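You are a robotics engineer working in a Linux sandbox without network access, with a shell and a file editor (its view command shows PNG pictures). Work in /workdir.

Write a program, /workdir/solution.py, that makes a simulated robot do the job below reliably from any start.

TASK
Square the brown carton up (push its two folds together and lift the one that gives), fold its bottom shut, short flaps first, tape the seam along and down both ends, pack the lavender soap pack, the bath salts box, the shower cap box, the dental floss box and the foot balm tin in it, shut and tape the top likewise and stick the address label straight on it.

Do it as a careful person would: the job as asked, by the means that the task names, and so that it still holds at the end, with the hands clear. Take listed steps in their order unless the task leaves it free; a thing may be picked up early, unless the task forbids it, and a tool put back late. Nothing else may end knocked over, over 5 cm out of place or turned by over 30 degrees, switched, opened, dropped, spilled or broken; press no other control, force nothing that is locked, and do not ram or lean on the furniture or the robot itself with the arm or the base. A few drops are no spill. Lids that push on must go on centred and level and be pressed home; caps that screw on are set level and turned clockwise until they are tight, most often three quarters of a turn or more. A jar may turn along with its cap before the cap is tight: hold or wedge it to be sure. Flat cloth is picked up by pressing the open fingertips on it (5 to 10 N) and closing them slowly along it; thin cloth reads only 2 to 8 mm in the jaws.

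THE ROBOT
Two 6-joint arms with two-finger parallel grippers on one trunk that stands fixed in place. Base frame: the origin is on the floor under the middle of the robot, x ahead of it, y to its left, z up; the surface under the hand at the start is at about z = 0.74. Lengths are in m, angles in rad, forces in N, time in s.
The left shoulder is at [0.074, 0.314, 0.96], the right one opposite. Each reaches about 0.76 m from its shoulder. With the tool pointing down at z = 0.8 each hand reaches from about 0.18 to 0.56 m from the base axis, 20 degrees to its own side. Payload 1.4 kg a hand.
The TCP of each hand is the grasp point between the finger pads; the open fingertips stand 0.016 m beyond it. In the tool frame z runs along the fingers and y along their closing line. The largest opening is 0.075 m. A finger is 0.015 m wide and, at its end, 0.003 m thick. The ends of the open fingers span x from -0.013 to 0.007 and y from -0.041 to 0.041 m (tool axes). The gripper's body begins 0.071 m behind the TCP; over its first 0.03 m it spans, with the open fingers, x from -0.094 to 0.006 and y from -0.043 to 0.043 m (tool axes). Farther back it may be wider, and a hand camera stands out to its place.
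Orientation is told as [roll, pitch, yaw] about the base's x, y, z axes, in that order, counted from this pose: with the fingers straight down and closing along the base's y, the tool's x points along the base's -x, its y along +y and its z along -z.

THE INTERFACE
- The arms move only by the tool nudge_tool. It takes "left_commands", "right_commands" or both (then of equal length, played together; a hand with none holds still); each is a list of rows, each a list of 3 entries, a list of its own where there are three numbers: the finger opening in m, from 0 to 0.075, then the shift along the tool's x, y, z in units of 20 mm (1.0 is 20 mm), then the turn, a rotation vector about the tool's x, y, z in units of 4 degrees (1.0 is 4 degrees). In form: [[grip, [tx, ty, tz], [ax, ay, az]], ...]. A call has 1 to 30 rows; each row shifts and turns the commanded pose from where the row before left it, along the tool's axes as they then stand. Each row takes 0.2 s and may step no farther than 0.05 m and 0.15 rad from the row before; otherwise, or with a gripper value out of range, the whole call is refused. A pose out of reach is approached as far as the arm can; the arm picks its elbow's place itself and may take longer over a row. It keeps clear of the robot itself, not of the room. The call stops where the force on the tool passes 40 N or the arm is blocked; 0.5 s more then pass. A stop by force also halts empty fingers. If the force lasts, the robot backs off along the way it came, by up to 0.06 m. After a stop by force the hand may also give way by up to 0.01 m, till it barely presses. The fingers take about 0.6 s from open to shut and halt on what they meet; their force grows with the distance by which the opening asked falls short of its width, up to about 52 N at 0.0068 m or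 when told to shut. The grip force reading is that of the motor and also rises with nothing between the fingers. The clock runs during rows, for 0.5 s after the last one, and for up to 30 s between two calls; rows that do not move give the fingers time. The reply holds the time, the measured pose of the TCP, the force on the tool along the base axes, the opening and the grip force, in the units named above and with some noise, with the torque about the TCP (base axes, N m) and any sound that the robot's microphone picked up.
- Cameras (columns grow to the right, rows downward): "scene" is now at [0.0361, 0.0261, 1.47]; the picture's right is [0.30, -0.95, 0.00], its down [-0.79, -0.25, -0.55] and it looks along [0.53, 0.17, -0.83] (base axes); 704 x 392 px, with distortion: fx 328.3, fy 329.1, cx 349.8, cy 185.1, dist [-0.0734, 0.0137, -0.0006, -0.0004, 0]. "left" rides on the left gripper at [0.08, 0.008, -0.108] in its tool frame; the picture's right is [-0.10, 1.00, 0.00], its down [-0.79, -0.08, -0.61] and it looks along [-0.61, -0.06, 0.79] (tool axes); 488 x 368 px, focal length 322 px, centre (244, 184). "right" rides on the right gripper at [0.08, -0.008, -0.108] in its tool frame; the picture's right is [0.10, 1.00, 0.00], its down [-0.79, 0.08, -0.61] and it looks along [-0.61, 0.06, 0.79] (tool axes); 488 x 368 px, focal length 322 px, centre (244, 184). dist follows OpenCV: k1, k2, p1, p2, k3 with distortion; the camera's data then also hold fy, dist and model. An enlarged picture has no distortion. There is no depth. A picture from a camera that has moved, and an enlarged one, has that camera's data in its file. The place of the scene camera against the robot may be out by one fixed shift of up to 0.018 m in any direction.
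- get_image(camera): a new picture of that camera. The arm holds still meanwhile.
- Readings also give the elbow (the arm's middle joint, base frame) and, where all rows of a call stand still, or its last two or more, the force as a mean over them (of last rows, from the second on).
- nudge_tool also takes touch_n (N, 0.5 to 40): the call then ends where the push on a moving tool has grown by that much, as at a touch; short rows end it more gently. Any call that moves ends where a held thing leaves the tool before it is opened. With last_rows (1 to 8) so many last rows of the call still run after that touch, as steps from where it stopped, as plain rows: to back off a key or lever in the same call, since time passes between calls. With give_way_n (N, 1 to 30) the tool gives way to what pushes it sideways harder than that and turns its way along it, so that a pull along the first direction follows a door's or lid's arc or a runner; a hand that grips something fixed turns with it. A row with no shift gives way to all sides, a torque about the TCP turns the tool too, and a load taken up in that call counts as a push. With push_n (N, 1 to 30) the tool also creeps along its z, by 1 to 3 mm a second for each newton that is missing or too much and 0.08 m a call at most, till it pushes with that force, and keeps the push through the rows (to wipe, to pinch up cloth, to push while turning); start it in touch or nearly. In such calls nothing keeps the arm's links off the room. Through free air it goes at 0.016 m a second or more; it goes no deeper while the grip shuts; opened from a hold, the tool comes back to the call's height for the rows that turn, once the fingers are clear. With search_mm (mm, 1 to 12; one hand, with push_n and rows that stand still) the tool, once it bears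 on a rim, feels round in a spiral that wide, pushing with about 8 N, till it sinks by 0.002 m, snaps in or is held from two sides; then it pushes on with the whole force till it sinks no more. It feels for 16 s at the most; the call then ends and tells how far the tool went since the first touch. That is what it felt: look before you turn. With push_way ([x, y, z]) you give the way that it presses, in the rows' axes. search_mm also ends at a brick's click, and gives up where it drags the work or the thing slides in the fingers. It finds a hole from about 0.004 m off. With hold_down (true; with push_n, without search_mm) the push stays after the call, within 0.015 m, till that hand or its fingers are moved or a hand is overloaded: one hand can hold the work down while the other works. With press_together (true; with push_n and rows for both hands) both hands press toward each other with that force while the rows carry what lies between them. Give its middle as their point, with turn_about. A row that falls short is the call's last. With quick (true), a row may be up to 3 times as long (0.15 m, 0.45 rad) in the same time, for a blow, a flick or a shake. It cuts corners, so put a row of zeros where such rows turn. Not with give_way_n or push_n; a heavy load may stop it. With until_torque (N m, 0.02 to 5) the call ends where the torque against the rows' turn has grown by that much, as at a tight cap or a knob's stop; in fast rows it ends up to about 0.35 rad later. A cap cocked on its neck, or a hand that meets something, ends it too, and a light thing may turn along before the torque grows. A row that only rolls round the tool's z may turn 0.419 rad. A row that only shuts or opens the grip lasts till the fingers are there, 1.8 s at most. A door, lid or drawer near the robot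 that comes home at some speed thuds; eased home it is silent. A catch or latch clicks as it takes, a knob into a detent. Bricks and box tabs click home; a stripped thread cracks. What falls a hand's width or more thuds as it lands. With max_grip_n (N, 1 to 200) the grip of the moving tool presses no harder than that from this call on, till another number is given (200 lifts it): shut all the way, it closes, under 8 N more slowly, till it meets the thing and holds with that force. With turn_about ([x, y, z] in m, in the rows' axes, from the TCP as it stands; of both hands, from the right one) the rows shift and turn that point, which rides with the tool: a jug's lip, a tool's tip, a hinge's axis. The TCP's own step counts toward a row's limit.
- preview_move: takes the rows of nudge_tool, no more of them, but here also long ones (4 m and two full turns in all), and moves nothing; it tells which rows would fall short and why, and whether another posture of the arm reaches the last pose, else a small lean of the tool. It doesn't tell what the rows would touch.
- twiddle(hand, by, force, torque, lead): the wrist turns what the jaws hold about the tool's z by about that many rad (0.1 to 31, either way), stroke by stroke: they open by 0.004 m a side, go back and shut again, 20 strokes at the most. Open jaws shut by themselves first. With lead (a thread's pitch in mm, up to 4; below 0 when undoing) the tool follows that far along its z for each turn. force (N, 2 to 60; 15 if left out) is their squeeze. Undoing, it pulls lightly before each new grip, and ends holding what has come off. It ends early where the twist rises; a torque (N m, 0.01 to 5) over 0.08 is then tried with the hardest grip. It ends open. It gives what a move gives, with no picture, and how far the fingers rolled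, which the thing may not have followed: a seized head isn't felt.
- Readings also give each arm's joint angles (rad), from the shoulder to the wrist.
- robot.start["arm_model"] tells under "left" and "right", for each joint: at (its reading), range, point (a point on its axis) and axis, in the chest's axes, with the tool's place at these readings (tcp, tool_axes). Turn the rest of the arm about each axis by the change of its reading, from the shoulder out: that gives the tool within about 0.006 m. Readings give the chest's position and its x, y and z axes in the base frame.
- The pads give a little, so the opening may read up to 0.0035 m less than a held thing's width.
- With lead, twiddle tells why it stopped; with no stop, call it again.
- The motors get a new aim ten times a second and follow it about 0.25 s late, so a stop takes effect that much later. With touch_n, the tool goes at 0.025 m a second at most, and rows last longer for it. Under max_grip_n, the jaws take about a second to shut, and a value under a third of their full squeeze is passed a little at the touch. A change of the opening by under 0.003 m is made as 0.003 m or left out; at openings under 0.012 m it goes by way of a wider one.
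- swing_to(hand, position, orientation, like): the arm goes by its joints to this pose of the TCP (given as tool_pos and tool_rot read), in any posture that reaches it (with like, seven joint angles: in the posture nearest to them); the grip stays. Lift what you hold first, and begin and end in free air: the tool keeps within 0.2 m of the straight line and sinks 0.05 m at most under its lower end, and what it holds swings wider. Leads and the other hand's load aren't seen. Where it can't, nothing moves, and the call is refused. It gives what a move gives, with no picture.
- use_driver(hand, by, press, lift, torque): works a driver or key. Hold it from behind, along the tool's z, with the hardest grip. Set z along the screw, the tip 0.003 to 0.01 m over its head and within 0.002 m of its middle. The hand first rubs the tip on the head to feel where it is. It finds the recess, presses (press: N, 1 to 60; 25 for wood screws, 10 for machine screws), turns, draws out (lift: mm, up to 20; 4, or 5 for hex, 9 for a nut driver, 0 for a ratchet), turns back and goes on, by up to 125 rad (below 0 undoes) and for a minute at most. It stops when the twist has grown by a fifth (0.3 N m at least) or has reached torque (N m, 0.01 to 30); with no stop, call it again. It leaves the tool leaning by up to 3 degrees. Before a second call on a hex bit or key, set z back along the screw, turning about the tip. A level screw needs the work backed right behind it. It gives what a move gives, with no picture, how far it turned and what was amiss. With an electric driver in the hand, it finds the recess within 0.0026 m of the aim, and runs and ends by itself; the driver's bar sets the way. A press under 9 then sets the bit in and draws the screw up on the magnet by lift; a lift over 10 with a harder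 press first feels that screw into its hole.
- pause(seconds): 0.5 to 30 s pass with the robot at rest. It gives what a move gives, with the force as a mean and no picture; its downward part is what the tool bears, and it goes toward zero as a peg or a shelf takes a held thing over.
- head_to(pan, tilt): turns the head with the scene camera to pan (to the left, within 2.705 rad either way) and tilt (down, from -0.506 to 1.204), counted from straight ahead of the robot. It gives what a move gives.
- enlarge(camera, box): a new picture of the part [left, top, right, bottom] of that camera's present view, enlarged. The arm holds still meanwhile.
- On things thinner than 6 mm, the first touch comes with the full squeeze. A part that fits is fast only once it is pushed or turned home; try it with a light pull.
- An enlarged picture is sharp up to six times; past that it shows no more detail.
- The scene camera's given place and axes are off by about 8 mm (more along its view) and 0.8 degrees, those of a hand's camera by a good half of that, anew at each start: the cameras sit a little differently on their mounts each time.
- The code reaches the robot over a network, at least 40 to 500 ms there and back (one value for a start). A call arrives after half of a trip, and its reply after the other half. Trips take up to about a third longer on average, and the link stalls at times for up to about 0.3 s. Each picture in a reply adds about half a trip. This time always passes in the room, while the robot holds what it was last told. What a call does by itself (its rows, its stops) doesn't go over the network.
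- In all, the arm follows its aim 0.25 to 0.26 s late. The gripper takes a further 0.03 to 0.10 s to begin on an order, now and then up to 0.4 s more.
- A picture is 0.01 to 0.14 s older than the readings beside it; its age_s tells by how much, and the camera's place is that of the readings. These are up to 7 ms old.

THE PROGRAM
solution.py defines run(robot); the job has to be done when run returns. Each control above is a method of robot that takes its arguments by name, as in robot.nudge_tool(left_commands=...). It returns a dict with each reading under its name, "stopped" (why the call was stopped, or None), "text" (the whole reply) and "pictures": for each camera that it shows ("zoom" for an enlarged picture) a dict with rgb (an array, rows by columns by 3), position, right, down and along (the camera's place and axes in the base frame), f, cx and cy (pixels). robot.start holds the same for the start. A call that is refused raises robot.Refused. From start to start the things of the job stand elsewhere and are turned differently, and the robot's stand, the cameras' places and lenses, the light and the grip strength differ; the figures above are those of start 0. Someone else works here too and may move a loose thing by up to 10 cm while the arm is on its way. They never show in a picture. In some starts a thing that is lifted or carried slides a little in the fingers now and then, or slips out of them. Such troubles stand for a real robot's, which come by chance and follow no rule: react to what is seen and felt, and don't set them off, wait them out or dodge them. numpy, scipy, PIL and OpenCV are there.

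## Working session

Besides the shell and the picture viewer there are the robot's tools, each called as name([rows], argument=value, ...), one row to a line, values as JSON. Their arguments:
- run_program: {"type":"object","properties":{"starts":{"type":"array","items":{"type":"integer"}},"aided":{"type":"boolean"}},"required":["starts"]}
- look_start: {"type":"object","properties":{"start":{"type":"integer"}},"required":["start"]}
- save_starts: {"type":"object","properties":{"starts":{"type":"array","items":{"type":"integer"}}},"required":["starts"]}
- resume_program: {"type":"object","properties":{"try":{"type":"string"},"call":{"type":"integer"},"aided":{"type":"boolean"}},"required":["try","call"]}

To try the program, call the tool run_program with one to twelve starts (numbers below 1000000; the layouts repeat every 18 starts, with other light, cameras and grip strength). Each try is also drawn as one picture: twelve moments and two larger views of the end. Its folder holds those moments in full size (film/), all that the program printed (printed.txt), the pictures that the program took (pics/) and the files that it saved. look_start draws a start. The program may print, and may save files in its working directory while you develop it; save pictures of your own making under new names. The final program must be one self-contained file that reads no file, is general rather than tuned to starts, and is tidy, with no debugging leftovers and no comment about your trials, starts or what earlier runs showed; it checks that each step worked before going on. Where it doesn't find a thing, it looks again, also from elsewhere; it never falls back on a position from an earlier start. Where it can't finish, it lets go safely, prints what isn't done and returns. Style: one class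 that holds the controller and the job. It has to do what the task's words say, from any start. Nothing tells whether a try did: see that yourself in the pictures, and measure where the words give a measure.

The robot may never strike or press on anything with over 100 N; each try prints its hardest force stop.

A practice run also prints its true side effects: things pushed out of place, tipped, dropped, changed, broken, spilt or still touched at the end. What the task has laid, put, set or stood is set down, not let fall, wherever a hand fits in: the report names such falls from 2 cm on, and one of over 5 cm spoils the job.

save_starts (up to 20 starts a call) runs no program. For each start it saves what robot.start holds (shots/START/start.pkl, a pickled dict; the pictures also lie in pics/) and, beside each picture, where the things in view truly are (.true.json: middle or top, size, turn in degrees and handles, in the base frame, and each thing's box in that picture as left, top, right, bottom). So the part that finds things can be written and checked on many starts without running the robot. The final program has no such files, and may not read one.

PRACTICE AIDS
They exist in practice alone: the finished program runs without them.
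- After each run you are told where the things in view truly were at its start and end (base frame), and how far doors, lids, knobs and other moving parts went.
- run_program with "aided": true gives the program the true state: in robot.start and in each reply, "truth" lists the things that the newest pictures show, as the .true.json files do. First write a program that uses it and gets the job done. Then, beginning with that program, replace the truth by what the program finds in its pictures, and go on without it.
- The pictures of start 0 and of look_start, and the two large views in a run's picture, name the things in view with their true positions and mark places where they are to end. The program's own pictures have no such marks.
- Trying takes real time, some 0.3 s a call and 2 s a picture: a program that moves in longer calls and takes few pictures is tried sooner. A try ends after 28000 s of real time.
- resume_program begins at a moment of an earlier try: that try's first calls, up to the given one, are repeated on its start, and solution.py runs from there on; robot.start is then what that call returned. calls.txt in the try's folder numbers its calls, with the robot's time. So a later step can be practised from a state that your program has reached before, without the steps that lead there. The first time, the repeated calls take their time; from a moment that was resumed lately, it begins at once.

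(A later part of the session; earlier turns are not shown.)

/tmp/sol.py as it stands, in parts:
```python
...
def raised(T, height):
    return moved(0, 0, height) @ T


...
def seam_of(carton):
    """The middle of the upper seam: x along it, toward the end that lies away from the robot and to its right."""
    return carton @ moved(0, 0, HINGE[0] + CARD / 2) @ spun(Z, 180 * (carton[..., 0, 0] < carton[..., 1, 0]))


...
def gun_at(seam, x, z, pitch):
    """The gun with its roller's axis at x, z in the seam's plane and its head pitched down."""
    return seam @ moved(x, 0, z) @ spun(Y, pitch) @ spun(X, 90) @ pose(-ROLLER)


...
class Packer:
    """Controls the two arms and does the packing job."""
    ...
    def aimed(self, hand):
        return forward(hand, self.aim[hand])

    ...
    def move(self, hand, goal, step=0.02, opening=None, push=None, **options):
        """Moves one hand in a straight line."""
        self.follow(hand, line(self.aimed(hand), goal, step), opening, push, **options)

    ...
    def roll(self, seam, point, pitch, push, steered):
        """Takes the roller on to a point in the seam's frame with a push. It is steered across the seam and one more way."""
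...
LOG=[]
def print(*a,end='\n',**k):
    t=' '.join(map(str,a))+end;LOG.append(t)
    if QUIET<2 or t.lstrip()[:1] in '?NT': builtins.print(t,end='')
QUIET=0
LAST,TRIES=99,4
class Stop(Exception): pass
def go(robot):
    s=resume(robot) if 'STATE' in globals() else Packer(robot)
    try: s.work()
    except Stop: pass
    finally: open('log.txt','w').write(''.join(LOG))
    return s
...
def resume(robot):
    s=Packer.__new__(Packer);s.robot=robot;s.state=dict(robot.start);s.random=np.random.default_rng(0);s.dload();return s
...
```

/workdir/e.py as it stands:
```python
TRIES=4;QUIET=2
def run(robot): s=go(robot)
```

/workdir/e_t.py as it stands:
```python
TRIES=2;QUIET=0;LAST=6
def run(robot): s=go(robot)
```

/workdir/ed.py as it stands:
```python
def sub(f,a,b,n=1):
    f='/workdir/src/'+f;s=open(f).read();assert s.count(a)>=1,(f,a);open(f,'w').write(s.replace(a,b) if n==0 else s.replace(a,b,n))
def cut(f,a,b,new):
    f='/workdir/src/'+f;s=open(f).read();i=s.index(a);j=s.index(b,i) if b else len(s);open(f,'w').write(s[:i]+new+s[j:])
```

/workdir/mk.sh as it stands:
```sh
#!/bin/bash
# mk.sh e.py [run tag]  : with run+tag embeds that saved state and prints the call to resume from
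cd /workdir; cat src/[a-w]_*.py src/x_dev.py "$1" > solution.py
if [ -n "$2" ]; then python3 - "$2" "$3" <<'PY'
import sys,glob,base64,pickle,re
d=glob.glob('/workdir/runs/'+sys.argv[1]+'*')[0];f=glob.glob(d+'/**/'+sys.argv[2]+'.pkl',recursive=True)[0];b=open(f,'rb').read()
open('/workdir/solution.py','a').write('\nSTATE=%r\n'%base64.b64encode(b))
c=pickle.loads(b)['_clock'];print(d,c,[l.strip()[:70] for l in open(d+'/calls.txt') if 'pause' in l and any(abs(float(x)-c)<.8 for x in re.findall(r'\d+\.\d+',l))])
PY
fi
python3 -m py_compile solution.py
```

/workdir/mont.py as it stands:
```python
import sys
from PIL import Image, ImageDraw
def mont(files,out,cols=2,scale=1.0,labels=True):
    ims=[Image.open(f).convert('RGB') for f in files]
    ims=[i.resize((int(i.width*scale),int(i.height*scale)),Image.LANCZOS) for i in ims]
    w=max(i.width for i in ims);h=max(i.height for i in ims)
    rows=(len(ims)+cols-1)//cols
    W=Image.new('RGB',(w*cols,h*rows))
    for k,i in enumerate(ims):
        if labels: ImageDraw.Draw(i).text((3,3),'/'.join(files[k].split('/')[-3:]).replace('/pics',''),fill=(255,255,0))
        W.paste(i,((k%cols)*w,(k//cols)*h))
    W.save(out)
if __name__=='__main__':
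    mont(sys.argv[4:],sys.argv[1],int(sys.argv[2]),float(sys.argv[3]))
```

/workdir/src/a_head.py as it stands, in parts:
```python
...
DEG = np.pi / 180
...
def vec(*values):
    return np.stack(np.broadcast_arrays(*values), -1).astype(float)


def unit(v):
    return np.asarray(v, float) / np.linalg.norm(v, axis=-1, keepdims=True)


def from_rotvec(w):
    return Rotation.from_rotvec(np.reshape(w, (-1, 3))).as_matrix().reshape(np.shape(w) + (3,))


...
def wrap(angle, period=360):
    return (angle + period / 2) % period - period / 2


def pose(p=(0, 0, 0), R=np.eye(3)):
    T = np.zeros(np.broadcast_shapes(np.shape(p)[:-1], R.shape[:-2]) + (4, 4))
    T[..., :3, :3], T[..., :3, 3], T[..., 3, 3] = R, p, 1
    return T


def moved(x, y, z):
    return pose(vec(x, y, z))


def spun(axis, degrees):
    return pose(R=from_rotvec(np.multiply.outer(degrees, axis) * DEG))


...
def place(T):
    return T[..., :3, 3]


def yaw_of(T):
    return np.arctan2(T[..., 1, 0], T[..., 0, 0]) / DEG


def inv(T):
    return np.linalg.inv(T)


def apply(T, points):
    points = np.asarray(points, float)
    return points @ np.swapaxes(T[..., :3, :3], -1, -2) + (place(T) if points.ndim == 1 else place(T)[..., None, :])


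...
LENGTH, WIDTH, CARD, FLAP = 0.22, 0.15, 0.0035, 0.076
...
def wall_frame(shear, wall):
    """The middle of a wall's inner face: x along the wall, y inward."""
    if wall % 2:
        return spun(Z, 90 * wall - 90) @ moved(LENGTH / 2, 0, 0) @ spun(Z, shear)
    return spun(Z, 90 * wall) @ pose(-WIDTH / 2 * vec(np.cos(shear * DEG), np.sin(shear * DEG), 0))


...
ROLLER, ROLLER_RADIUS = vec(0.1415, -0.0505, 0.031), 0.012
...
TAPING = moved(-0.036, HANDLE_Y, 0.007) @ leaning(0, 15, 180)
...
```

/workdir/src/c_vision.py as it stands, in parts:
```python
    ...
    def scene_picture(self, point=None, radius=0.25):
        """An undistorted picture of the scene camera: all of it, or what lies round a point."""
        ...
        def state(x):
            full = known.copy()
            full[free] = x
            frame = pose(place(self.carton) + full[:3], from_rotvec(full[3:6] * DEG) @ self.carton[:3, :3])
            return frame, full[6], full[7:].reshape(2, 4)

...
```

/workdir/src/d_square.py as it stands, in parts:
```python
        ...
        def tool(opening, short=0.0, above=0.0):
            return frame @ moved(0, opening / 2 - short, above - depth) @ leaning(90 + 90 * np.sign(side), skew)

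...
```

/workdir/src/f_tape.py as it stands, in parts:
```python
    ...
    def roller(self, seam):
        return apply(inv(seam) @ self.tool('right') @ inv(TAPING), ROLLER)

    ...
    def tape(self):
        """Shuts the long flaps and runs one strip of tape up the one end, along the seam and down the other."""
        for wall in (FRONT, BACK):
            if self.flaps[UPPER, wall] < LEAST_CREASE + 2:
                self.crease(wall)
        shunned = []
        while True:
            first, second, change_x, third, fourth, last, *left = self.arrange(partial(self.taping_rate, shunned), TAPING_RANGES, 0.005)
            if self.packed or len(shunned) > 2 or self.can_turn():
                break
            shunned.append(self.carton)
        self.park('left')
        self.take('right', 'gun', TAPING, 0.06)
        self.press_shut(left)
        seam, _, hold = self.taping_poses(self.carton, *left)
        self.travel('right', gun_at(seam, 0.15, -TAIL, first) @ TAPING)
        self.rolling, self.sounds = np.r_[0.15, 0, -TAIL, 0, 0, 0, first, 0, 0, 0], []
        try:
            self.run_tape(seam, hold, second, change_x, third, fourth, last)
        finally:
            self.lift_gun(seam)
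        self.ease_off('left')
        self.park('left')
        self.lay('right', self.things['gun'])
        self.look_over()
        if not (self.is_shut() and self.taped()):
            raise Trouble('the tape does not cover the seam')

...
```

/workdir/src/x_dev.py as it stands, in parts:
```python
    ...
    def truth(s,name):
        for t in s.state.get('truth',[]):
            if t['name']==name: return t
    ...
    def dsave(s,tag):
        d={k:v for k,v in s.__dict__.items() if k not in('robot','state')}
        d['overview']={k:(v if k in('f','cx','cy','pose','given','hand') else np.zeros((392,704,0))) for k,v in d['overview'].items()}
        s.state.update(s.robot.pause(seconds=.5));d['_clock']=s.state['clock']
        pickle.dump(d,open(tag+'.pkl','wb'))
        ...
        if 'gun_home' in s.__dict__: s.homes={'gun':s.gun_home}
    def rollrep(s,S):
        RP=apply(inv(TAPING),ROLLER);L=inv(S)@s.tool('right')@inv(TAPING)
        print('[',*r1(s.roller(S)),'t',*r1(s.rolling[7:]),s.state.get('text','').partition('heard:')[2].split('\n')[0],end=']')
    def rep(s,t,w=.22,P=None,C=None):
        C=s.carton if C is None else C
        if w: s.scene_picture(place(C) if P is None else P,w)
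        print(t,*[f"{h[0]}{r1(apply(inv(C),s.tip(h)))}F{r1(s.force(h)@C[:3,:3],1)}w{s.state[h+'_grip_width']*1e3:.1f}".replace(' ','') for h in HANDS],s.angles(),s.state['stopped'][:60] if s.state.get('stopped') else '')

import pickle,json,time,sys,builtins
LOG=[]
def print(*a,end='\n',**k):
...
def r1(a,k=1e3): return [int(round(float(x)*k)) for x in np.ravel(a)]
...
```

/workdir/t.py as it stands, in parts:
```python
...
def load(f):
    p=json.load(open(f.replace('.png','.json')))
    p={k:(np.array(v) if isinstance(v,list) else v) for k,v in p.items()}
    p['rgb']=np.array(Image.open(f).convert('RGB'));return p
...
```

View /workdir/v/a.png

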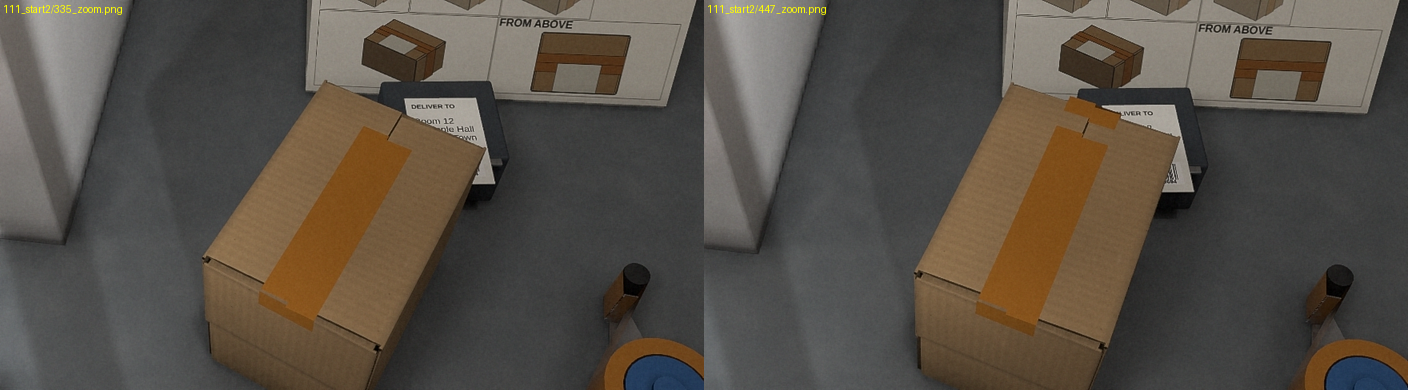

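```bash
cd /workdir && python3 - <<'E'
import json,glob
f=sorted(glob.glob('shots/2/pics/*scene.true.json'))[0]
t=json.load(open(f));t=t if isinstance(t,list) else [v for v in t.values() if isinstance(v,list)][0]
for x in t:
    if 'gun' in x['name'] or 'tape' in x['name'] or x['name']=='brown carton': print(x)
E
grep -n "^STIFFNESS\|^FRICTION_LEAD\|def bend_for" -A1 src/a_head.py | cut -c1-200; grep -n "def bend_for" -A12 src/a_head.py
```

```text
{'name': 'brown carton', 'centre': [0.298, 0.084, 0.742], 'size': [0.22, 0.101, 0.004], 'yaw': -95.0, 'tilt': 0, 'foot_top_z': [0.74, 0.743]}
{'name': 'blue tape gun', 'centre': [0.399, -0.349, 0.769], 'size': [0.307, 0.125, 0.058], 'yaw': 28.0, 'tilt': 0, 'foot_top_z': [0.74, 0.798], 'handles': [[0.325, -0.408, 0.769]], 'box': [504, 208, 534, 243]}
23:STIFFNESS = np.array([80.0, 80.0, 80.0, 10.0, 10.0, 10.0])
24:FRICTION_LEAD = np.array([0.005, 0.012, 0.009, 0.010, 0.007, 0.006])
25-# How far each joint's turn takes the arm, as compared with the first one's.
--
188:def bend_for(hand, q, push):
189-    """How far the joints give under a push: a force, then its place on the tool, then a moment."""
188:def bend_for(hand, q, push):
189-    """How far the joints give under a push: a force, then its place on the tool, then a moment."""
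190-    if push is None:
191-        return 0
192-    points, axes, tcp, R = chain(hand, q)
193-    size = push.shape[-1]
194-    at = tcp + (R @ (Z * TIP if size == 3 else push[..., 3:6])[..., None])[..., 0]
195-    torques = (np.cross(axes, at[..., None, :] - points) * push[..., None, :3]).sum(-1)
196-    return (torques + ((axes * push[..., None, 6:]).sum(-1) if size == 9 else 0)) / STIFFNESS
197-
198-
199-def hand_balls(opening):
200-    finger = FINGER + vec(0, opening / 2, 0, 0)
```

```bash
cd /workdir && grep -n "def seam_of" -A6 src/a_head.py; grep -n "def wall_frame" -A8 src/a_head.py; grep -n "def scene_picture" -A22 src/c_vision.py; cat > /tmp/p.py <<'E'
from ed import *
cut('x_dev.py',"    def rollrep(s,S):","    def rep(s,t,",'''    def rollrep(s,S):
        L=s.tool('right')@inv(TAPING);g,c=s.truth('blue tape gun'),s.truth('brown carton');e=[]
        if g and c and g.get('handles'):
            a,b=unit(L[:3,:3]@vec(-.093,-.0174,0)),unit(np.array(g['handles'][0])-g['centre']);R=from_rotvec(np.cross(a,b))@L[:3,:3]
            P=np.array(g['centre'])+R@(ROLLER-vec(0,0,.029));C=s.carton.copy();C=pose(R=spun(Z,wrap(c['yaw']-yaw_of(C),180))[:3,:3]@C[:3,:3])
            C[:3,3]=np.array(c['centre'])-place(C@wall_frame(90.,0)@moved(0,-CARD/2,0));St=C@inv(s.carton)@S
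            e=['T',*r1(apply(inv(St),P)),'a',*r1((St[:3,:3].T@R[:,2])[[0,2]]/DEG,1),'g',*r1(np.cross(a,b)@L[:3,:3]/DEG,1)[1:]]
        print('[',*r1(s.roller(S)),'t',*r1(s.rolling[7:]),*e,s.state.get('text','').partition('heard:')[2].split('\\n')[0],end=']')
''')
sub('f_tape.py',"        self.rolling, self.sounds = np.r_[0.15","        self.dsave('gun'); self.scene_picture()\n        self.rolling, self.sounds = np.r_[0.15")
E
PYTHONPATH=. python3 /tmp/p.py; printf 'TRIES=1;QUIET=0;LAST=6\ndef run(robot): s=go(robot)\n' > e_t.py && ./mk.sh e_t.py 110_start2 s6
```

```text
327:def seam_of(carton):
328-    """The middle of the upper seam: x along it, toward the end that lies away from the robot and to its right."""
329-    return carton @ moved(0, 0, HINGE[0] + CARD / 2) @ spun(Z, 180 * (carton[..., 0, 0] < carton[..., 1, 0]))
330-
331-
332-def contact(side, opening):
333-    """The fingertip that bears on the flat carton in a pinch, in tool axes."""
277:def wall_frame(shear, wall):
278-    """The middle of a wall's inner face: x along the wall, y inward."""
279-    if wall % 2:
280-        return spun(Z, 90 * wall - 90) @ moved(LENGTH / 2, 0, 0) @ spun(Z, shear)
281-    return spun(Z, 90 * wall) @ pose(-WIDTH / 2 * vec(np.cos(shear * DEG), np.sin(shear * DEG), 0))
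282-
283-
284-def flap_frame(shear, wall, angle, end=UPPER):
285-    """The middle of a flap's hinge: x along it, z toward the flap's edge. The angle counts inward."""
45:    def scene_picture(self, point=None, radius=0.25):
46-        """An undistorted picture of the scene camera: all of it, or what lies round a point."""
47-        size = vec(*self.overview['rgb'].shape[1::-1])
48-        middle, half = size / 2, size / 2
49-        if point is not None:
50-            distance = np.linalg.norm(point - self.overview['pose'][:3, 3])
51-            half = np.minimum(self.overview['f'] * radius / distance * vec(1.3, 1), half)
52-            middle = np.clip(project(self.overview, point), half, size - half)
53-        box = [int(v) for v in np.r_[middle - half, middle + half]]
54-        self.state.update(self.robot.enlarge(camera='scene', box=box))
55-        return self.prepare(self.state['pictures']['zoom'], None)
56-
57-    def fit_outline(self, pictures, model, x, spread, reaches, cameras=None, first=None):
58-        """Fits x so that the outline of the blocks model(x) lies on the edges of card in the pictures.
59-
60-        spread is the expected error of x; first may be a better x to begin with.
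61-        Gives x and, for each picture, the share of the outline that was found.
62-        """
63-        guess, spread = np.array(x, float), np.array(spread, float)
64-        scaled, shares = ((guess if first is None else first) - guess) / spread, [0] * len(pictures)
65-
66-        def views(x):
67-            return [{**p, 'pose': cameras(p, x)} for p in pictures] if cameras else pictures
/workdir/runs/110_start2 385.5 ['179 385.5 s pause']
```

resume_program(try="110_start2", call=179, aided=true)

```text
start 2: the program ran to its end; ended at 594 s after 114 calls; force stops 0; side effects: none; picture: runs/112_start2/film.png
truly, at the start (base frame, m): brown carton middle [0.298, 0.084, 0.742], turned -95.0 degrees; lavender soap pack middle [0.351, 0.502, 0.754], turned 3.0 degrees; brown carton inside top [0.253, 0.088, 0.818], turned -95.0 degrees; bath salts box middle [0.31, 0.286, 0.759], turned -138.0 degrees; shower cap box middle [0.334, 0.407, 0.751], turned -97.0 degrees; dental floss box middle [0.434, 0.345, 0.75], turned 90.0 degrees; foot balm tin middle [0.254, 0.429, 0.752], turned 131.0 degrees; brown carton left wall middle [0.3, 0.119, 0.748], turned to 2.0 degrees (shut 90.0, open 0.0); brown carton back wall middle [0.286, -0.065, 0.751], turned to 178.0 degrees (shut 90.0, open 0.0); brown carton front bottom flap middle [0.209, 0.092, 0.742], turned to 0.0 degrees (shut 90.0, open 0.0); brown carton left bottom flap middle [0.216, 0.126, 0.748], turned to 0.0 degrees (shut 90.0, open 0.0); brown carton back bottom flap middle [0.197, -0.058, 0.751], turned to 0.0 degrees (shut 90.0, open 0.0); brown carton front top flap middle [0.386, 0.077, 0.742], turned to 0.0 degrees (shut 90.0, open 0.0); brown carton left top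 flap middle [0.385, 0.113, 0.748], turned to 0.0 degrees (shut 90.0, open 0.0); brown carton back top flap middle [0.374, -0.072, 0.751], turned to 0.0 degrees (shut 90.0, open 0.0); blue tape gun middle [0.399, -0.349, 0.769], turned 28.0 degrees
truly, at the end (base frame, m): brown carton middle [0.502, 0.04, 0.866], turned 158.0 degrees; lavender soap pack middle [0.351, 0.502, 0.754], turned 3.0 degrees; brown carton inside top [0.473, -0.031, 0.911], turned 158.0 degrees; bath salts box middle [0.31, 0.286, 0.759], turned -138.0 degrees; shower cap box middle [0.334, 0.407, 0.751], turned -97.0 degrees; dental floss box middle [0.434, 0.345, 0.75], turned 90.0 degrees; foot balm tin middle [0.254, 0.429, 0.752], turned 131.0 degrees; address label middle [0.635, -0.138, 0.815], turned -82.0 degrees; blue tape gun middle [0.352, -0.364, 0.769], turned 35.0 degrees; wall lamp plug middle [0.498, 0.662, 1.122], turned -90.0 degrees; brown carton back wall middle [0.44, -0.101, 0.866], turned to 92.0 degrees (shut 90.0, open 0.0); brown carton back bottom flap middle [0.454, -0.065, 0.917], turned to 90.3 degrees (shut 90.0, open 0.0); brown carton back top flap middle [0.44, -0.1, 0.778], turned to 1.1 degrees (shut 90.0, open 0.0); wall lamp cord middle [0.495, 0.596, 1.343]; brown carton right wall middle [0.367, 0.011, 0.866], turned to 88.0 degrees (shut 90.0, open 0.0)
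truly, parts that move: brown carton left wall turns from 90 (shut) to 0 (open) degrees: 2 at the start, 2 to 88.2 on the way, 88 at the end; brown carton back wall turns from 90 (shut) to 0 (open) degrees: 178 at the start, 91.8 to 178 on the way, 92 at the end; brown carton front bottom flap turns from 90 (shut) to 0 (open) degrees: 0 at the start, 0 to 90.4 on the way, 90.4 at the end; brown carton left bottom flap turns from 90 (shut) to 0 (open) degrees: 0 at the start, 0 to 93.2 on the way, 93.1 at the end; brown carton back bottom flap turns from 90 (shut) to 0 (open) degrees: 0 at the start, 0 to 90.4 on the way, 90.3 at the end; brown carton front top flap turns from 90 (shut) to 0 (open) degrees: 0 at the start, 0 to 0 on the way, 0 at the end; brown carton left top flap turns from 90 (shut) to 0 (open) degrees: 0 at the start, -0.2 to 0 on the way, -0.2 at the end; brown carton back top flap turns from 90 (shut) to 0 (open) degrees: 0 at the start, 0 to 1.1 on the way, 1.1 at the end
1 1 13 a -1 0 g 0 0  rip][ 47 1 9 t -11 1 0 T 40 0 12 a -1 0 g 0 1 ][ 36 0 9 t -11 1 0 T 29 0 12 a -1 0 g 0 0  rip][ 22 0 9 t -13 1 0 T 14 0 12 a -1 0 g 0 0  rip][ 12 0 9 t -12 1 0 T 4 0 12 a -1 1 g 0 0 ]hold l[21,-54,59]F[1,0,12]w39.6 r[-36,-24,240]F[0,1,7]w21.9 C[500,38,866]y153t90 LBF=93.1 
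[ -5 -1 9 t -12 1 0 T -11 0 12 a -1 0 g 0 1  rip][ -13 -2 9 t -9 2 0 T -19 -3 12 a -1 1 g 0 1  rip][ -23 -1 9 t -8 4 0 T -30 -1 13 a -1 1 g 0 0 ][ -36 -1 9 t -8 4 0 T -42 -1 12 a -1 1 g 0 1  rip][ -48 -1 9 t -7 5 0 T -52 -1 12 a -1 1 g 0 1 ][ -57 -1 9 t -5 5 0 T -62 -2 12 a -1 1 g 0 1  rip][ -68 -1 9 t -6 6 0 T -73 -1 12 a -1 1 g 0 1 ][ -81 -1 9 t -6 7 0 T -84 0 13 a -1 1 g 0 2  rip][ -81 0 9 t -5 7 0 T -86 0 11 a -1 1 g 0 1 ][ -88 0 10 t -7 7 0 T -95 1 11 a -1 1 g 0 1  rip][ -91 1 11 t -6 7 0 T -97 3 12 a -1 1 g 0 1 ][ -95 1 12 t -6 6 0 T -103 2 12 a -1 1 g 0 1 ][ -98 1 12 t -5 6 0 T -105 2 12 a -1 1 g 0 1 ][ -104 1 11 t -5 5 0 T -110 2 12 a -1 1 g -1 1 ][ -106 1 11 t -4 4 0 T -111 4 12 a 0 1 g 0 1 ][ -121 -4 -6 t -4 4 0 T -130 -1 -7 a 1 3 g 0 1 ][ -121 -4 -10 t 9 6 18 T -129 0 -11 a 1 3 g 0 1 ][ -118 -5 -12 t 7 8 19 T -131 -2 -15 a 0 3 g 1 0 ][ -117 -2 -11 t 5 11 19 T -129 1 -13 a -1 3 g 0 0 ][ -116 -1 -11 t 4 12 16 T -129 2 -12 a -1 2 g 0 0  rip][ -117 5 -19 t 3 13 11 T -128 8 -20 a -1 1 g 0 0  rip][ -117 3 -31 t 2 10 5 T -129 6 -33 a -1 1 g 0 0 ][ -118 2 -45 t 2 8 1 T -128 5 -45 a 0 1 g 0 1  rip][ -118 0 -57 t 1 7 -1 T -130 5 -60 a -1 1 g 0 0 ]MOVED brown carton [2, 2, -1, 5, 0] roll:2219 run_tape:2351 tape:2308
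[ -111 -8 -60 t 1 7 0 T -127 3 -62 a -6 2 g 0 1 ][ -111 -5 -60 t 1 11 1 T -130 6 -63 a -6 2 g 0 0 ][ -112 -1 -58 t 1 15 3 T -130 10 -61 a -6 3 g 0 0  snap]cut l[19,-54,59]F[0,0,12]w39.6 r[197,-31,152]F[7,2,-1]w21.9 C[502,40,866]y158t90 LBF=93.1 
[ -113 0 -58 t 1 15 4 T -130 12 -61 a -5 2 g 0 0 ][ -113 1 -58 t 1 15 5 T -130 9 -60 a -6 3 g -1 0 ][ -114 2 -58 t 1 14 5 T -131 10 -60 a -6 3 g 0 0 ][ -123 4 -59 t 1 13 6 T -137 13 -61 a -5 2 g 0 1 ][ -138 2 -58 t 1 11 7 T -153 12 -61 a -5 2 g -1 0 ][ -149 1 -57 t 1 9 8 T -164 11 -59 a -5 2 g -1 1 ]!survey [459, -27, 866] [158, 88] [90, 92, 90, 93, 0, 0, 0, 0] [94] front [490, 44, 866]
!ripple 35(4) -25(3) 32(3) 41(10)
!survey [459, -27, 866] [158, 88] [90, 92, 90, 93, 0, 0, 0, 0] [94] front [490, 44, 866]
!ripple 35(4) -24(3) 32(3) 41(10)
seen l[360,-337,133]F[0,0,-1]w40.5 r[50,443,136]F[0,0,2]w59.9 C[502,40,866]y158t90 
!taped [25, 25, 25, 25, 26, 25, 26, 26, 26, 25, 26, 25, 26, 26, 26, 26, 26, 27, 27, 26, 26]
```

```bash
cd /workdir && cat > rl.py <<'E'
import re,sys
t=open('/workdir/runs/%s/log.txt'%sys.argv[1]).read()
for n,part in enumerate(t.split('\nshut l')[1:]):
    if len(sys.argv)>2 and str(n) not in sys.argv[2].split(','): continue
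    part=re.split(r'\n# \d|\n\? step',part)[0];print('pass',n)
    out=[]
    for m in re.finditer(r'\[ (-?\d+) (-?\d+) (-?\d+) t (\S+) (\S+) (\S+) T (\S+) (\S+) (\S+) a (\S+) (\S+) g (\S+) (\S+) ([^\]]*)\]',part):
        g=m.groups();out.append('%s,%s,%s%s%s'%(g[6],g[7],g[8],'' if abs(int(g[10]))<4 else '/%s'%g[10],'S' if 'snap' in g[13] else 'r' if 'rip' in g[13] else ''))
    print(' '.join(out))
E
python3 rl.py 112_start2; grep -o '^\[ 1.\{1500\}' runs/112_start2/log.txt | head -1
```

```text
pass 0
129,-2,-59 123,-2,-52 123,-1,-52 122,-2,-50 123,-1,-50r 123,-3,-49 122,-6,-40 121,-4,-29r 122,-3,-15r 122,-3,-13 121,-3,-11 120,-2,-10 121,-3,-10 122,-3,-4 120,-1,3 116,2,7 116,2,8 117,1,6 112,0,10 95,1,13 95,0,13 96,-4,12 97,-3,13 100,-1,12r 99,-1,13 101,0,12 101,1,12 100,3,12 90,3,12r 76,3,13 63,1,12r 51,1,13r 40,0,12 29,0,12r 14,0,12r 4,0,12 -11,0,12r -19,-3,12r -30,-1,13 -42,-1,12r -52,-1,12 -62,-2,12r -73,-1,12 -84,0,13r -86,0,11 -95,1,11r -97,3,12 -103,2,12 -105,2,12 -110,2,12 -111,4,12 -130,-1,-7 -129,0,-11 -131,-2,-15 -129,1,-13 -129,2,-12r -128,8,-20r -129,6,-33 -128,5,-45r -130,5,-60 -127,3,-62 -130,6,-63 -130,10,-61S -130,12,-61 -130,9,-60 -131,10,-60 -137,13,-61 -153,12,-61 -164,11,-59
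[ 137 -2 -60 t 3 2 2 T 129 -2 -59 a 0 1 g 0 0 ][ 131 -2 -52 t 4 3 8 T 123 -2 -52 a 0 2 g 0 0 ][ 129 0 -52 t 3 4 9 T 123 -1 -52 a -1 1 g 0 0 ][ 128 0 -51 t 2 4 11 T 122 -2 -50 a -1 1 g 0 0 ][ 126 0 -50 t 2 4 11 T 123 -1 -50 a 0 1 g 0 1  rip][ 125 0 -50 t 1 4 11 T 123 -3 -49 a -1 2 g -1 1 ][ 124 -2 -40 t 1 4 11 T 122 -6 -40 a -1 3 g -1 1 ][ 124 -1 -30 t 1 5 11 T 121 -4 -29 a -1 2 g -1 1  rip][ 124 0 -16 t 1 6 12 T 122 -3 -15 a -1 2 g 0 1  rip][ 125 0 -14 t 0 6 11 T 122 -3 -13 a -1 2 g 0 1 ][ 126 0 -13 t 0 6 10 T 121 -3 -11 a -1 2 g -1 0 ][ 127 0 -12 t 0 6 9 T 120 -2 -10 a -1 2 g 0 0 ][ 127 0 -12 t 0 6 9 T 121 -3 -10 a -1 2 g 0 0 ][ 127 0 -5 t 0 7 10 T 122 -3 -4 a -1 2 g -1 1 ][ 125 2 1 t 0 7 10 T 120 -1 3 a -1 2 g -1 1 ][ 119 5 7 t 0 5 7 T 116 2 7 a 0 1 g 0 0 ][ 121 3 6 t 0 3 1 T 116 2 8 a 0 0 g 0 1 ][ 125 2 4 t 0 1 1 T 117 1 6 a 0 0 g 0 0 ][ 122 -1 9 t -4 0 2 T 112 0 10 a -1 0 g 0 0 ][ 103 0 12 t -5 0 6 T 95 1 13 a 0 1 g 0 0 ][ 103 0 11 t -2 0 7 T 95 0 13 a 0 1 g 0 0 ][ 105 -5 11 t 1 0 5 T 96 -4 12 a 0 2 g 0 0 ][ 106 -3 10 t 3 4 4 T 97 -3 13 a 0 2 g 0 0 ][ 107 -1 10 t 5 5 3 T 100 -1 12 a 0 2 g 0 1  rip][ 108 -1 9 t 5 6 2 T 99 -1 13 a -1 2 g 0 0 ][ 109 0 8 t 5 6 2 T 101 0 12 a -1 1 g 0 1 ][ 109 1 8 t 5 6 1 T 101 1 12 a 0 2 g 0 0 ][ 108 2 9 t 5 5 1 T 100 3 12 a -1 0 g 0 0 ][ 97 3 8 t -1 4 1 T 90 3 12 a -1 0 g 0 1  rip][ 84 1 9 t -6 2 1 T 76 3 13 a -1 0 g 0 0 ][ 70 0 9 t -8 2 0 T 63 1 12 a -1 0 g 0 1  rip][ 59 0 9 t -10 2 0 T 51 1 13 a -1 0 g 0 0  rip][ 47 1 9 t -11 1 0 T 40 0 12 a 
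```

```bash
cd /workdir && cat > e_t.py <<'E'
TRIES=1;QUIET=2;LAST=6
def run(robot):
    s=resume(robot);seam=seam_of(s.carton);s.scene_picture();s.sounds=[];P=90
    s.move('right',raised(s.aimed('right'),.1));s.move('right',gun_at(seam,.095,.04,P)@TAPING)
    s.rolling=np.r_[.095,0,.04,0,0,0,P,0,0,0]
    try:
      for y,F in [(0,8),(0,8),(.007,8),(.012,8),(.018,8),(-.012,8),(0,2.5),(0,3.5),(0,4.5),(0,5.5),(0,8)]:
        print('\nshut l',y,F)
        s.roll(seam,(.095,y,.025),P,0*X,X+Z)
        s.roll(seam,(.095,y,.012),P,-F*Z,X)
        s.roll(seam,(.02,y,.012),P,-F*Z,X)
        s.roll(seam,(.02,y,.025),P,0*X,X+Z)
        s.rolling[7]=0
        s.roll(seam,(.06,y,.035),P,0*X,X+Z)
        s.scene_picture(place(seam),.16);s.scene_picture()
    finally: open('log.txt','w').write(''.join(LOG))
E
./mk.sh e_t.py 112_start2 gun
```

```text
/workdir/runs/112_start2 466.8 ['205 466.8 s pause']
```

resume_program(try="112_start2", call=205, aided=true)

```text
start 2: the program crashed; ended at 463 s after 1 calls; force stops 0; side effects: pc carton back bottom is still touched; pc carton front bottom is still touched; picture: runs/113_start2/film.png
truly, at the start (base frame, m): brown carton middle [0.298, 0.084, 0.742], turned -95.0 degrees; lavender soap pack middle [0.351, 0.502, 0.754], turned 3.0 degrees; brown carton inside top [0.253, 0.088, 0.818], turned -95.0 degrees; bath salts box middle [0.31, 0.286, 0.759], turned -138.0 degrees; shower cap box middle [0.334, 0.407, 0.751], turned -97.0 degrees; dental floss box middle [0.434, 0.345, 0.75], turned 90.0 degrees; foot balm tin middle [0.254, 0.429, 0.752], turned 131.0 degrees; brown carton left wall middle [0.3, 0.119, 0.748], turned to 2.0 degrees (shut 90.0, open 0.0); brown carton back wall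 middle [0.286, -0.065, 0.751], turned to 178.0 degrees (shut 90.0, open 0.0); brown carton front bottom flap middle [0.209, 0.092, 0.742], turned to 0.0 degrees (shut 90.0, open 0.0); brown carton left bottom flap middle [0.216, 0.126, 0.748], turned to 0.0 degrees (shut 90.0, open 0.0); brown carton back bottom flap middle [0.197, -0.058, 0.751], turned to 0.0 degrees (shut 90.0, open 0.0); brown carton front top flap middle [0.386, 0.077, 0.742], turned to 0.0 degrees (shut 90.0, open 0.0); brown carton left top flap middle [0.385, 0.113, 0.748], turned to 0.0 degrees (shut 90.0, open 0.0); brown carton back top flap middle [0.374, -0.072, 0.751], turned to 0.0 degrees (shut 90.0, open 0.0); blue tape gun middle [0.399, -0.349, 0.769], turned 28.0 degrees
truly, at the end (base frame, m): lavender soap pack middle [0.351, 0.502, 0.754], turned 3.0 degrees; bath salts box middle [0.31, 0.286, 0.759], turned -138.0 degrees; shower cap box middle [0.334, 0.407, 0.751], turned -97.0 degrees; dental floss box middle [0.434, 0.345, 0.75], turned 90.0 degrees; foot balm tin middle [0.254, 0.429, 0.752], turned 131.0 degrees; address label middle [0.635, -0.138, 0.815], turned -82.0 degrees; brown carton right bottom flap middle [0.401, 0.001, 0.914], turned to 89.5 degrees (shut 90.0, open 0.0); brown carton right wall middle [0.368, 0.019, 0.866], turned to 87.9 degrees (shut 90.0, open 0.0); brown carton back bottom flap middle [0.448, -0.065, 0.921], turned to 84.6 degrees (shut 90.0, open 0.0); brown carton front bottom flap middle [0.487, 0.002, 0.921], turned to 84.6 degrees (shut 90.0, open 0.0); blue tape gun middle [0.495, -0.269, 0.769], turned 130.0 degrees; brown carton back wall middle [0.43, -0.099, 0.866], turned to 92.1 degrees (shut 90.0, open 0.0); brown carton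 right top flap middle [0.368, 0.019, 0.782], turned to 0.9 degrees (shut 90.0, open 0.0); brown carton back top flap middle [0.43, -0.099, 0.778], turned to 0.3 degrees (shut 90.0, open 0.0); label feeder middle [0.661, -0.134, 0.777], turned -82.0 degrees; carton leaflet middle [0.863, -0.191, 0.873], turned -86.0 degrees
truly, parts that move: brown carton left wall turns from 90 (shut) to 0 (open) degrees: 2 at the start, 2 to 2 on the way, 2 at the end; brown carton back wall turns from 90 (shut) to 0 (open) degrees: 178 at the start, 91.8 to 178 on the way, 92.1 at the end; brown carton front bottom flap turns from 90 (shut) to 0 (open) degrees: 0 at the start, 0 to 90.3 on the way, 84.6 at the end; brown carton left bottom flap turns from 90 (shut) to 0 (open) degrees: 0 at the start, 0 to 93.2 on the way, 93.1 at the end; brown carton back bottom flap turns from 90 (shut) to 0 (open) degrees: 0 at the start, 0 to 90.4 on the way, 84.6 at the end; brown carton front top flap turns from 90 (shut) to 0 (open) degrees: 0 at the start, 0 to 0 on the way, 0 at the end; brown carton left top flap turns from 90 (shut) to 0 (open) degrees: 0 at the start, 0 to 0 on the way, 0 at the end; brown carton back top flap turns from 90 (shut) to 0 (open) degrees: 0 at the start, 0 to 0.7 on the way, 0.3 at the end
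Traceback (most recent call last):
  File "solution.py", line 2753, in run
    s.move('right',raised(s.aimed('right'),.1));s.move('right',gun_at(seam,.095,.04,P)@TAPING)
    ~~~~~~^^^^^^^^^^^^^^^^^^^^^^^^^^^^^^^^^^^^^
  File "solution.py", line 798, in move
    self.follow(hand, line(self.aimed(hand), goal, step), opening, push, **options)
    ~~~~~~~~~~~^^^^^^^^^^^^^^^^^^^^^^^^^^^^^^^^^^^^^^^^^^^^^^^^^^^^^^^^^^^^^^^^^^^^
  File "solution.py", line 791, in follow
    self.play({hand: self.steps(hand, poses, opening, push)}, **options)
                     ~~~~~~~~~~^^^^^^^^^^^^^^^^^^^^^^^^^^^^
  File "solution.py", line 786, in steps
    raise Trouble(f'the {hand} hand cannot reach that far')
<run_path>.Trouble: the right hand cannot reach that far
```

```bash
cd /workdir && python3 rl.py 113_start2; ls runs/113_start2/pics/*zoom.png | wc -l
```

```text
1Traceback (most recent call last):
  File "/workdir/rl.py", line 2, in <module>
    t=open('/workdir/runs/%s/log.txt'%sys.argv[1]).read()
      ~~~~^^^^^^^^^^^^^^^^^^^^^^^^^^^^^^^^^^^^^^^^
FileNotFoundError: [Errno 2] No such file or directory: '/workdir/runs/113_start2/log.txt'
```

```bash
cd /workdir && cat > e_t.py <<'E'
TRIES=1;QUIET=2;LAST=6
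def rt(s,seam,*a):
    P=88
    s.roll(seam,(.15,0,.03),P,0*X,X+Z)
    s.roll(seam,(.095,0,.03),P,0*X,X+Z)
    for y,F in [(0,8),(0,8),(.007,8),(.012,8),(.018,8),(-.012,8),(0,2.5),(0,3.5),(0,4.5),(0,5.5),(0,8)]:
        print('\nshut l',y,F)
        s.roll(seam,(.095,y,.025),P,0*X,X+Z)
        s.roll(seam,(.095,y,.012),P,-F*Z,X)
        s.roll(seam,(.025,y,.012),P,-F*Z,X)
        s.roll(seam,(.025,y,.025),P,0*X,X+Z)
        s.rolling[7]=0
        s.roll(seam,(.06,y,.03),P,0*X,X+Z)
        s.scene_picture(place(seam),.16);s.scene_picture()
    raise Stop()
Packer.run_tape=rt
def run(robot): go(robot)
E
./mk.sh e_t.py 110_start2 s6
```

```text
/workdir/runs/110_start2 385.5 ['179 385.5 s pause']
```

resume_program(try="110_start2", call=179, aided=true)

```text
start 2: the program ran to its end; ended at 778 s after 303 calls; force stops 0; side effects: pc carton back bottom is still touched; pc carton front bottom is still touched; pc gun is still touched; picture: runs/114_start2/film.png
truly, at the start (base frame, m): brown carton middle [0.298, 0.084, 0.742], turned -95.0 degrees; lavender soap pack middle [0.351, 0.502, 0.754], turned 3.0 degrees; brown carton inside top [0.253, 0.088, 0.818], turned -95.0 degrees; bath salts box middle [0.31, 0.286, 0.759], turned -138.0 degrees; shower cap box middle [0.334, 0.407, 0.751], turned -97.0 degrees; dental floss box middle [0.434, 0.345, 0.75], turned 90.0 degrees; foot balm tin middle [0.254, 0.429, 0.752], turned 131.0 degrees; brown carton left wall middle [0.3, 0.119, 0.748], turned to 2.0 degrees (shut 90.0, open 0.0); brown carton back wall middle [0.286, -0.065, 0.751], turned to 178.0 degrees (shut 90.0, open 0.0); brown carton front bottom flap middle [0.209, 0.092, 0.742], turned to 0.0 degrees (shut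 90.0, open 0.0); brown carton left bottom flap middle [0.216, 0.126, 0.748], turned to 0.0 degrees (shut 90.0, open 0.0); brown carton back bottom flap middle [0.197, -0.058, 0.751], turned to 0.0 degrees (shut 90.0, open 0.0); brown carton front top flap middle [0.386, 0.077, 0.742], turned to 0.0 degrees (shut 90.0, open 0.0); brown carton left top flap middle [0.385, 0.113, 0.748], turned to 0.0 degrees (shut 90.0, open 0.0); brown carton back top flap middle [0.374, -0.072, 0.751], turned to 0.0 degrees (shut 90.0, open 0.0); blue tape gun middle [0.399, -0.349, 0.769], turned 28.0 degrees
truly, at the end (base frame, m): brown carton middle [0.498, 0.035, 0.866], turned 153.0 degrees; brown carton inside top [0.463, -0.033, 0.911], turned 153.0 degrees; bath salts box middle [0.31, 0.286, 0.759], turned -138.0 degrees; dental floss box middle [0.434, 0.345, 0.75], turned 90.0 degrees; address label middle [0.635, -0.138, 0.815], turned -82.0 degrees; brown carton right bottom flap middle [0.394, 0.0, 0.912], turned to 92.1 degrees (shut 90.0, open 0.0); brown carton right wall middle [0.361, 0.018, 0.866], turned to 88.0 degrees (shut 90.0, open 0.0); blue tape gun middle [0.555, -0.072, 1.125], turned 23.0 degrees; brown carton back bottom flap middle [0.441, -0.066, 0.917], turned to 90.4 degrees (shut 90.0, open 0.0); brown carton front bottom flap middle [0.48, 0.001, 0.917], turned to 90.4 degrees (shut 90.0, open 0.0); brown carton back wall middle [0.424, -0.1, 0.866], turned to 92.0 degrees (shut 90.0, open 0.0); brown carton right top flap middle [0.362, 0.018, 0.782], turned to 0.8 degrees (shut 90.0, open 0.0); brown carton left bottom flap middle [0.527, -0.065, 0.911], turned to 93.1 degrees (shut 90.0, open 0.0); brown carton back top flap middle [0.424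, -0.099, 0.778], turned to 1.1 degrees (shut 90.0, open 0.0); brown carton left wall middle [0.56, -0.083, 0.866], turned to 88.0 degrees (shut 90.0, open 0.0); label feeder middle [0.661, -0.134, 0.777], turned -82.0 degrees
truly, parts that move: brown carton left wall turns from 90 (shut) to 0 (open) degrees: 2 at the start, 2 to 88.2 on the way, 88 at the end; brown carton back wall turns from 90 (shut) to 0 (open) degrees: 178 at the start, 91.8 to 178 on the way, 92 at the end; brown carton front bottom flap turns from 90 (shut) to 0 (open) degrees: 0 at the start, 0 to 90.5 on the way, 90.4 at the end; brown carton left bottom flap turns from 90 (shut) to 0 (open) degrees: 0 at the start, 0 to 93.2 on the way, 93.1 at the end; brown carton back bottom flap turns from 90 (shut) to 0 (open) degrees: 0 at the start, 0 to 90.4 on the way, 90.4 at the end; brown carton front top flap turns from 90 (shut) to 0 (open) degrees: 0 at the start, 0 to 0 on the way, 0 at the end; brown carton left top flap turns from 90 (shut) to 0 (open) degrees: 0 at the start, -0.2 to 0 on the way, -0.2 at the end; brown carton back top flap turns from 90 (shut) to 0 (open) degrees: 0 at the start, 0 to 1.1 on the way, 1.1 at the end
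```

```bash
cd /workdir && python3 rl.py 114_start2; ls runs/114_start2/pics/*zoom.png | wc -l
```

```text
pass 0
141,0,-43 142,-1,-24 140,3,-16 140,-1,-1 141,-1,10 141,0,19 141,-1,32 129,-1,23 120,1,27 108,0,29 97,-2,31 88,3,30
pass 1
85,-1,25 86,-1,20 84,-1,13r 85,-1,13 85,2,13 86,2,12 88,4,13 89,5,12 76,3,13 60,3,12r 45,0,13r 33,0,13r 18,1,13 14,-4,12r 13,-2,13 10,-5,13 10,-7,13/4 13,-1,22 19,4,35 25,5,33 35,5,21 51,9,26
pass 2
64,8,24 75,8,21 88,6,20 87,5,13 87,7,13S 89,8,13 89,9,13 90,9,13 89,11,13 89,12,13/-4 73,10,13 59,9,14r 48,9,13r 34,7,13r 20,7,13 20,9,13/-4 18,8,13/-4r 11,5,13 11,6,12 10,7,13 10,1,13 29,6,18 40,7,21 52,9,23
pass 3
60,9,22 76,11,22 85,14,20 87,11,13 87,15,13 88,16,13 89,17,12 89,19,13 89,19,13 86,18,13 78,18,13 62,17,13 49,17,13 32,18,13/-4 21,16,13 19,18,13/-4 17,17,13 13,16,13 11,13,13 9,12,13 6,10,13 30,12,15 41,14,21 51,15,25
pass 4
62,18,23 74,17,21 86,21,21 85,20,13 88,21,13 88,21,13 87,23,13 88,21,13 88,22,13 87,21,13 76,22,13 62,22,13 47,22,13 35,20,13 19,21,13 17,20,13 18,21,13 15,19,13 13,20,13 9,15,13 10,16,12 28,14,18 39,18,21 51,21,24
pass 5
63,22,22 72,23,21 85,25,20 86,25,13 88,27,13 88,27,12 88,27,13 88,27,13 88,27,13 89,28,13 76,29,13 60,28,13 48,28,13 32,27,13 19,27,13 18,28,13 15,28,13 13,24,13 12,23,13 8,23,13 6,21,13 30,24,15 40,23,20 52,25,23
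pass 6
64,17,23 75,6,23 87,-5,20 85,-8,17 86,-7,13S 90,-1,12 89,-2,13 89,-1,13 87,-2,13 88,-1,13 74,-1,13 61,-2,13r 47,-2,13r 33,-4,13r 17,-2,13 19,-2,13 17,-3,13r 9,-6,13 10,-5,13 9,-8,13 8,-8,13 24,-8,16 39,-6,20 52,-4,24
pass 7
62,-2,22 74,3,22 87,6,19 87,8,13 89,11,13S 84,11,13 71,10,13r 57,9,13 41,11,13r 29,8,13r 16,8,13 12,7,13 5,2,13 30,2,12 38,6,20 50,6,24
pass 8
63,7,23 75,8,22 84,8,19 88,4,16 89,10,12S 88,11,13 84,13,13 68,12,14r 54,8,13 43,8,13r 30,6,13r 18,9,13r 16,10,13 11,4,13 8,3,13 26,3,13 40,4,21 49,7,23
pass 9
63,6,21 72,8,21 85,7,20 84,5,12 90,11,13S 89,10,13 85,11,13 71,7,12r 59,8,13 41,9,13r 31,8,13r 18,7,13 16,8,13r 10,3,13 8,2,12 28,3,14 38,6,20 51,6,24
pass 10
62,6,23 75,6,22 85,5,20 87,6,13 90,11,13S 88,12,13 90,11,13 87,9,13 70,9,13r 57,7,13 44,7,13r 30,8,13r 20,8,13 16,7,13r 10,6,12 9,5,13 7,1,13 31,1,13 40,5,21 51,5,24
pass 11
63,6,22 75,6,22 84,8,20 83,5,12S 86,8,13 86,10,13 86,8,13 86,9,13 87,10,13 85,10,13 75,11,13 61,10,13r 45,8,13r 33,9,13r 22,7,13 20,9,13 19,9,13 11,7,13r 7,4,13 7,4,14 7,1,13 29,3,17 39,6,21 51,6,24 48,6,24 50,8,34 52,8,46
25
```

```bash
cd /workdir && ls runs/114_start2/pics/*zoom.png | sed 's/.*\///' | tr '\n' ' '; f=($(ls runs/114_start2/pics/*zoom.png)); python3 mont.py v/a.png 2 1 ${f[3]} ${f[5]} ${f[13]} ${f[23]}
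```

```text
229_zoom.png 240_zoom.png 246_zoom.png 282_zoom.png 283_zoom.png 309_zoom.png 310_zoom.png 336_zoom.png 337_zoom.png 363_zoom.png 364_zoom.png 390_zoom.png 391_zoom.png 417_zoom.png 418_zoom.png 436_zoom.png 437_zoom.png 456_zoom.png 457_zoom.png 477_zoom.png 478_zoom.png 500_zoom.png 501_zoom.png 527_zoom.png 528_zoom.png 
```

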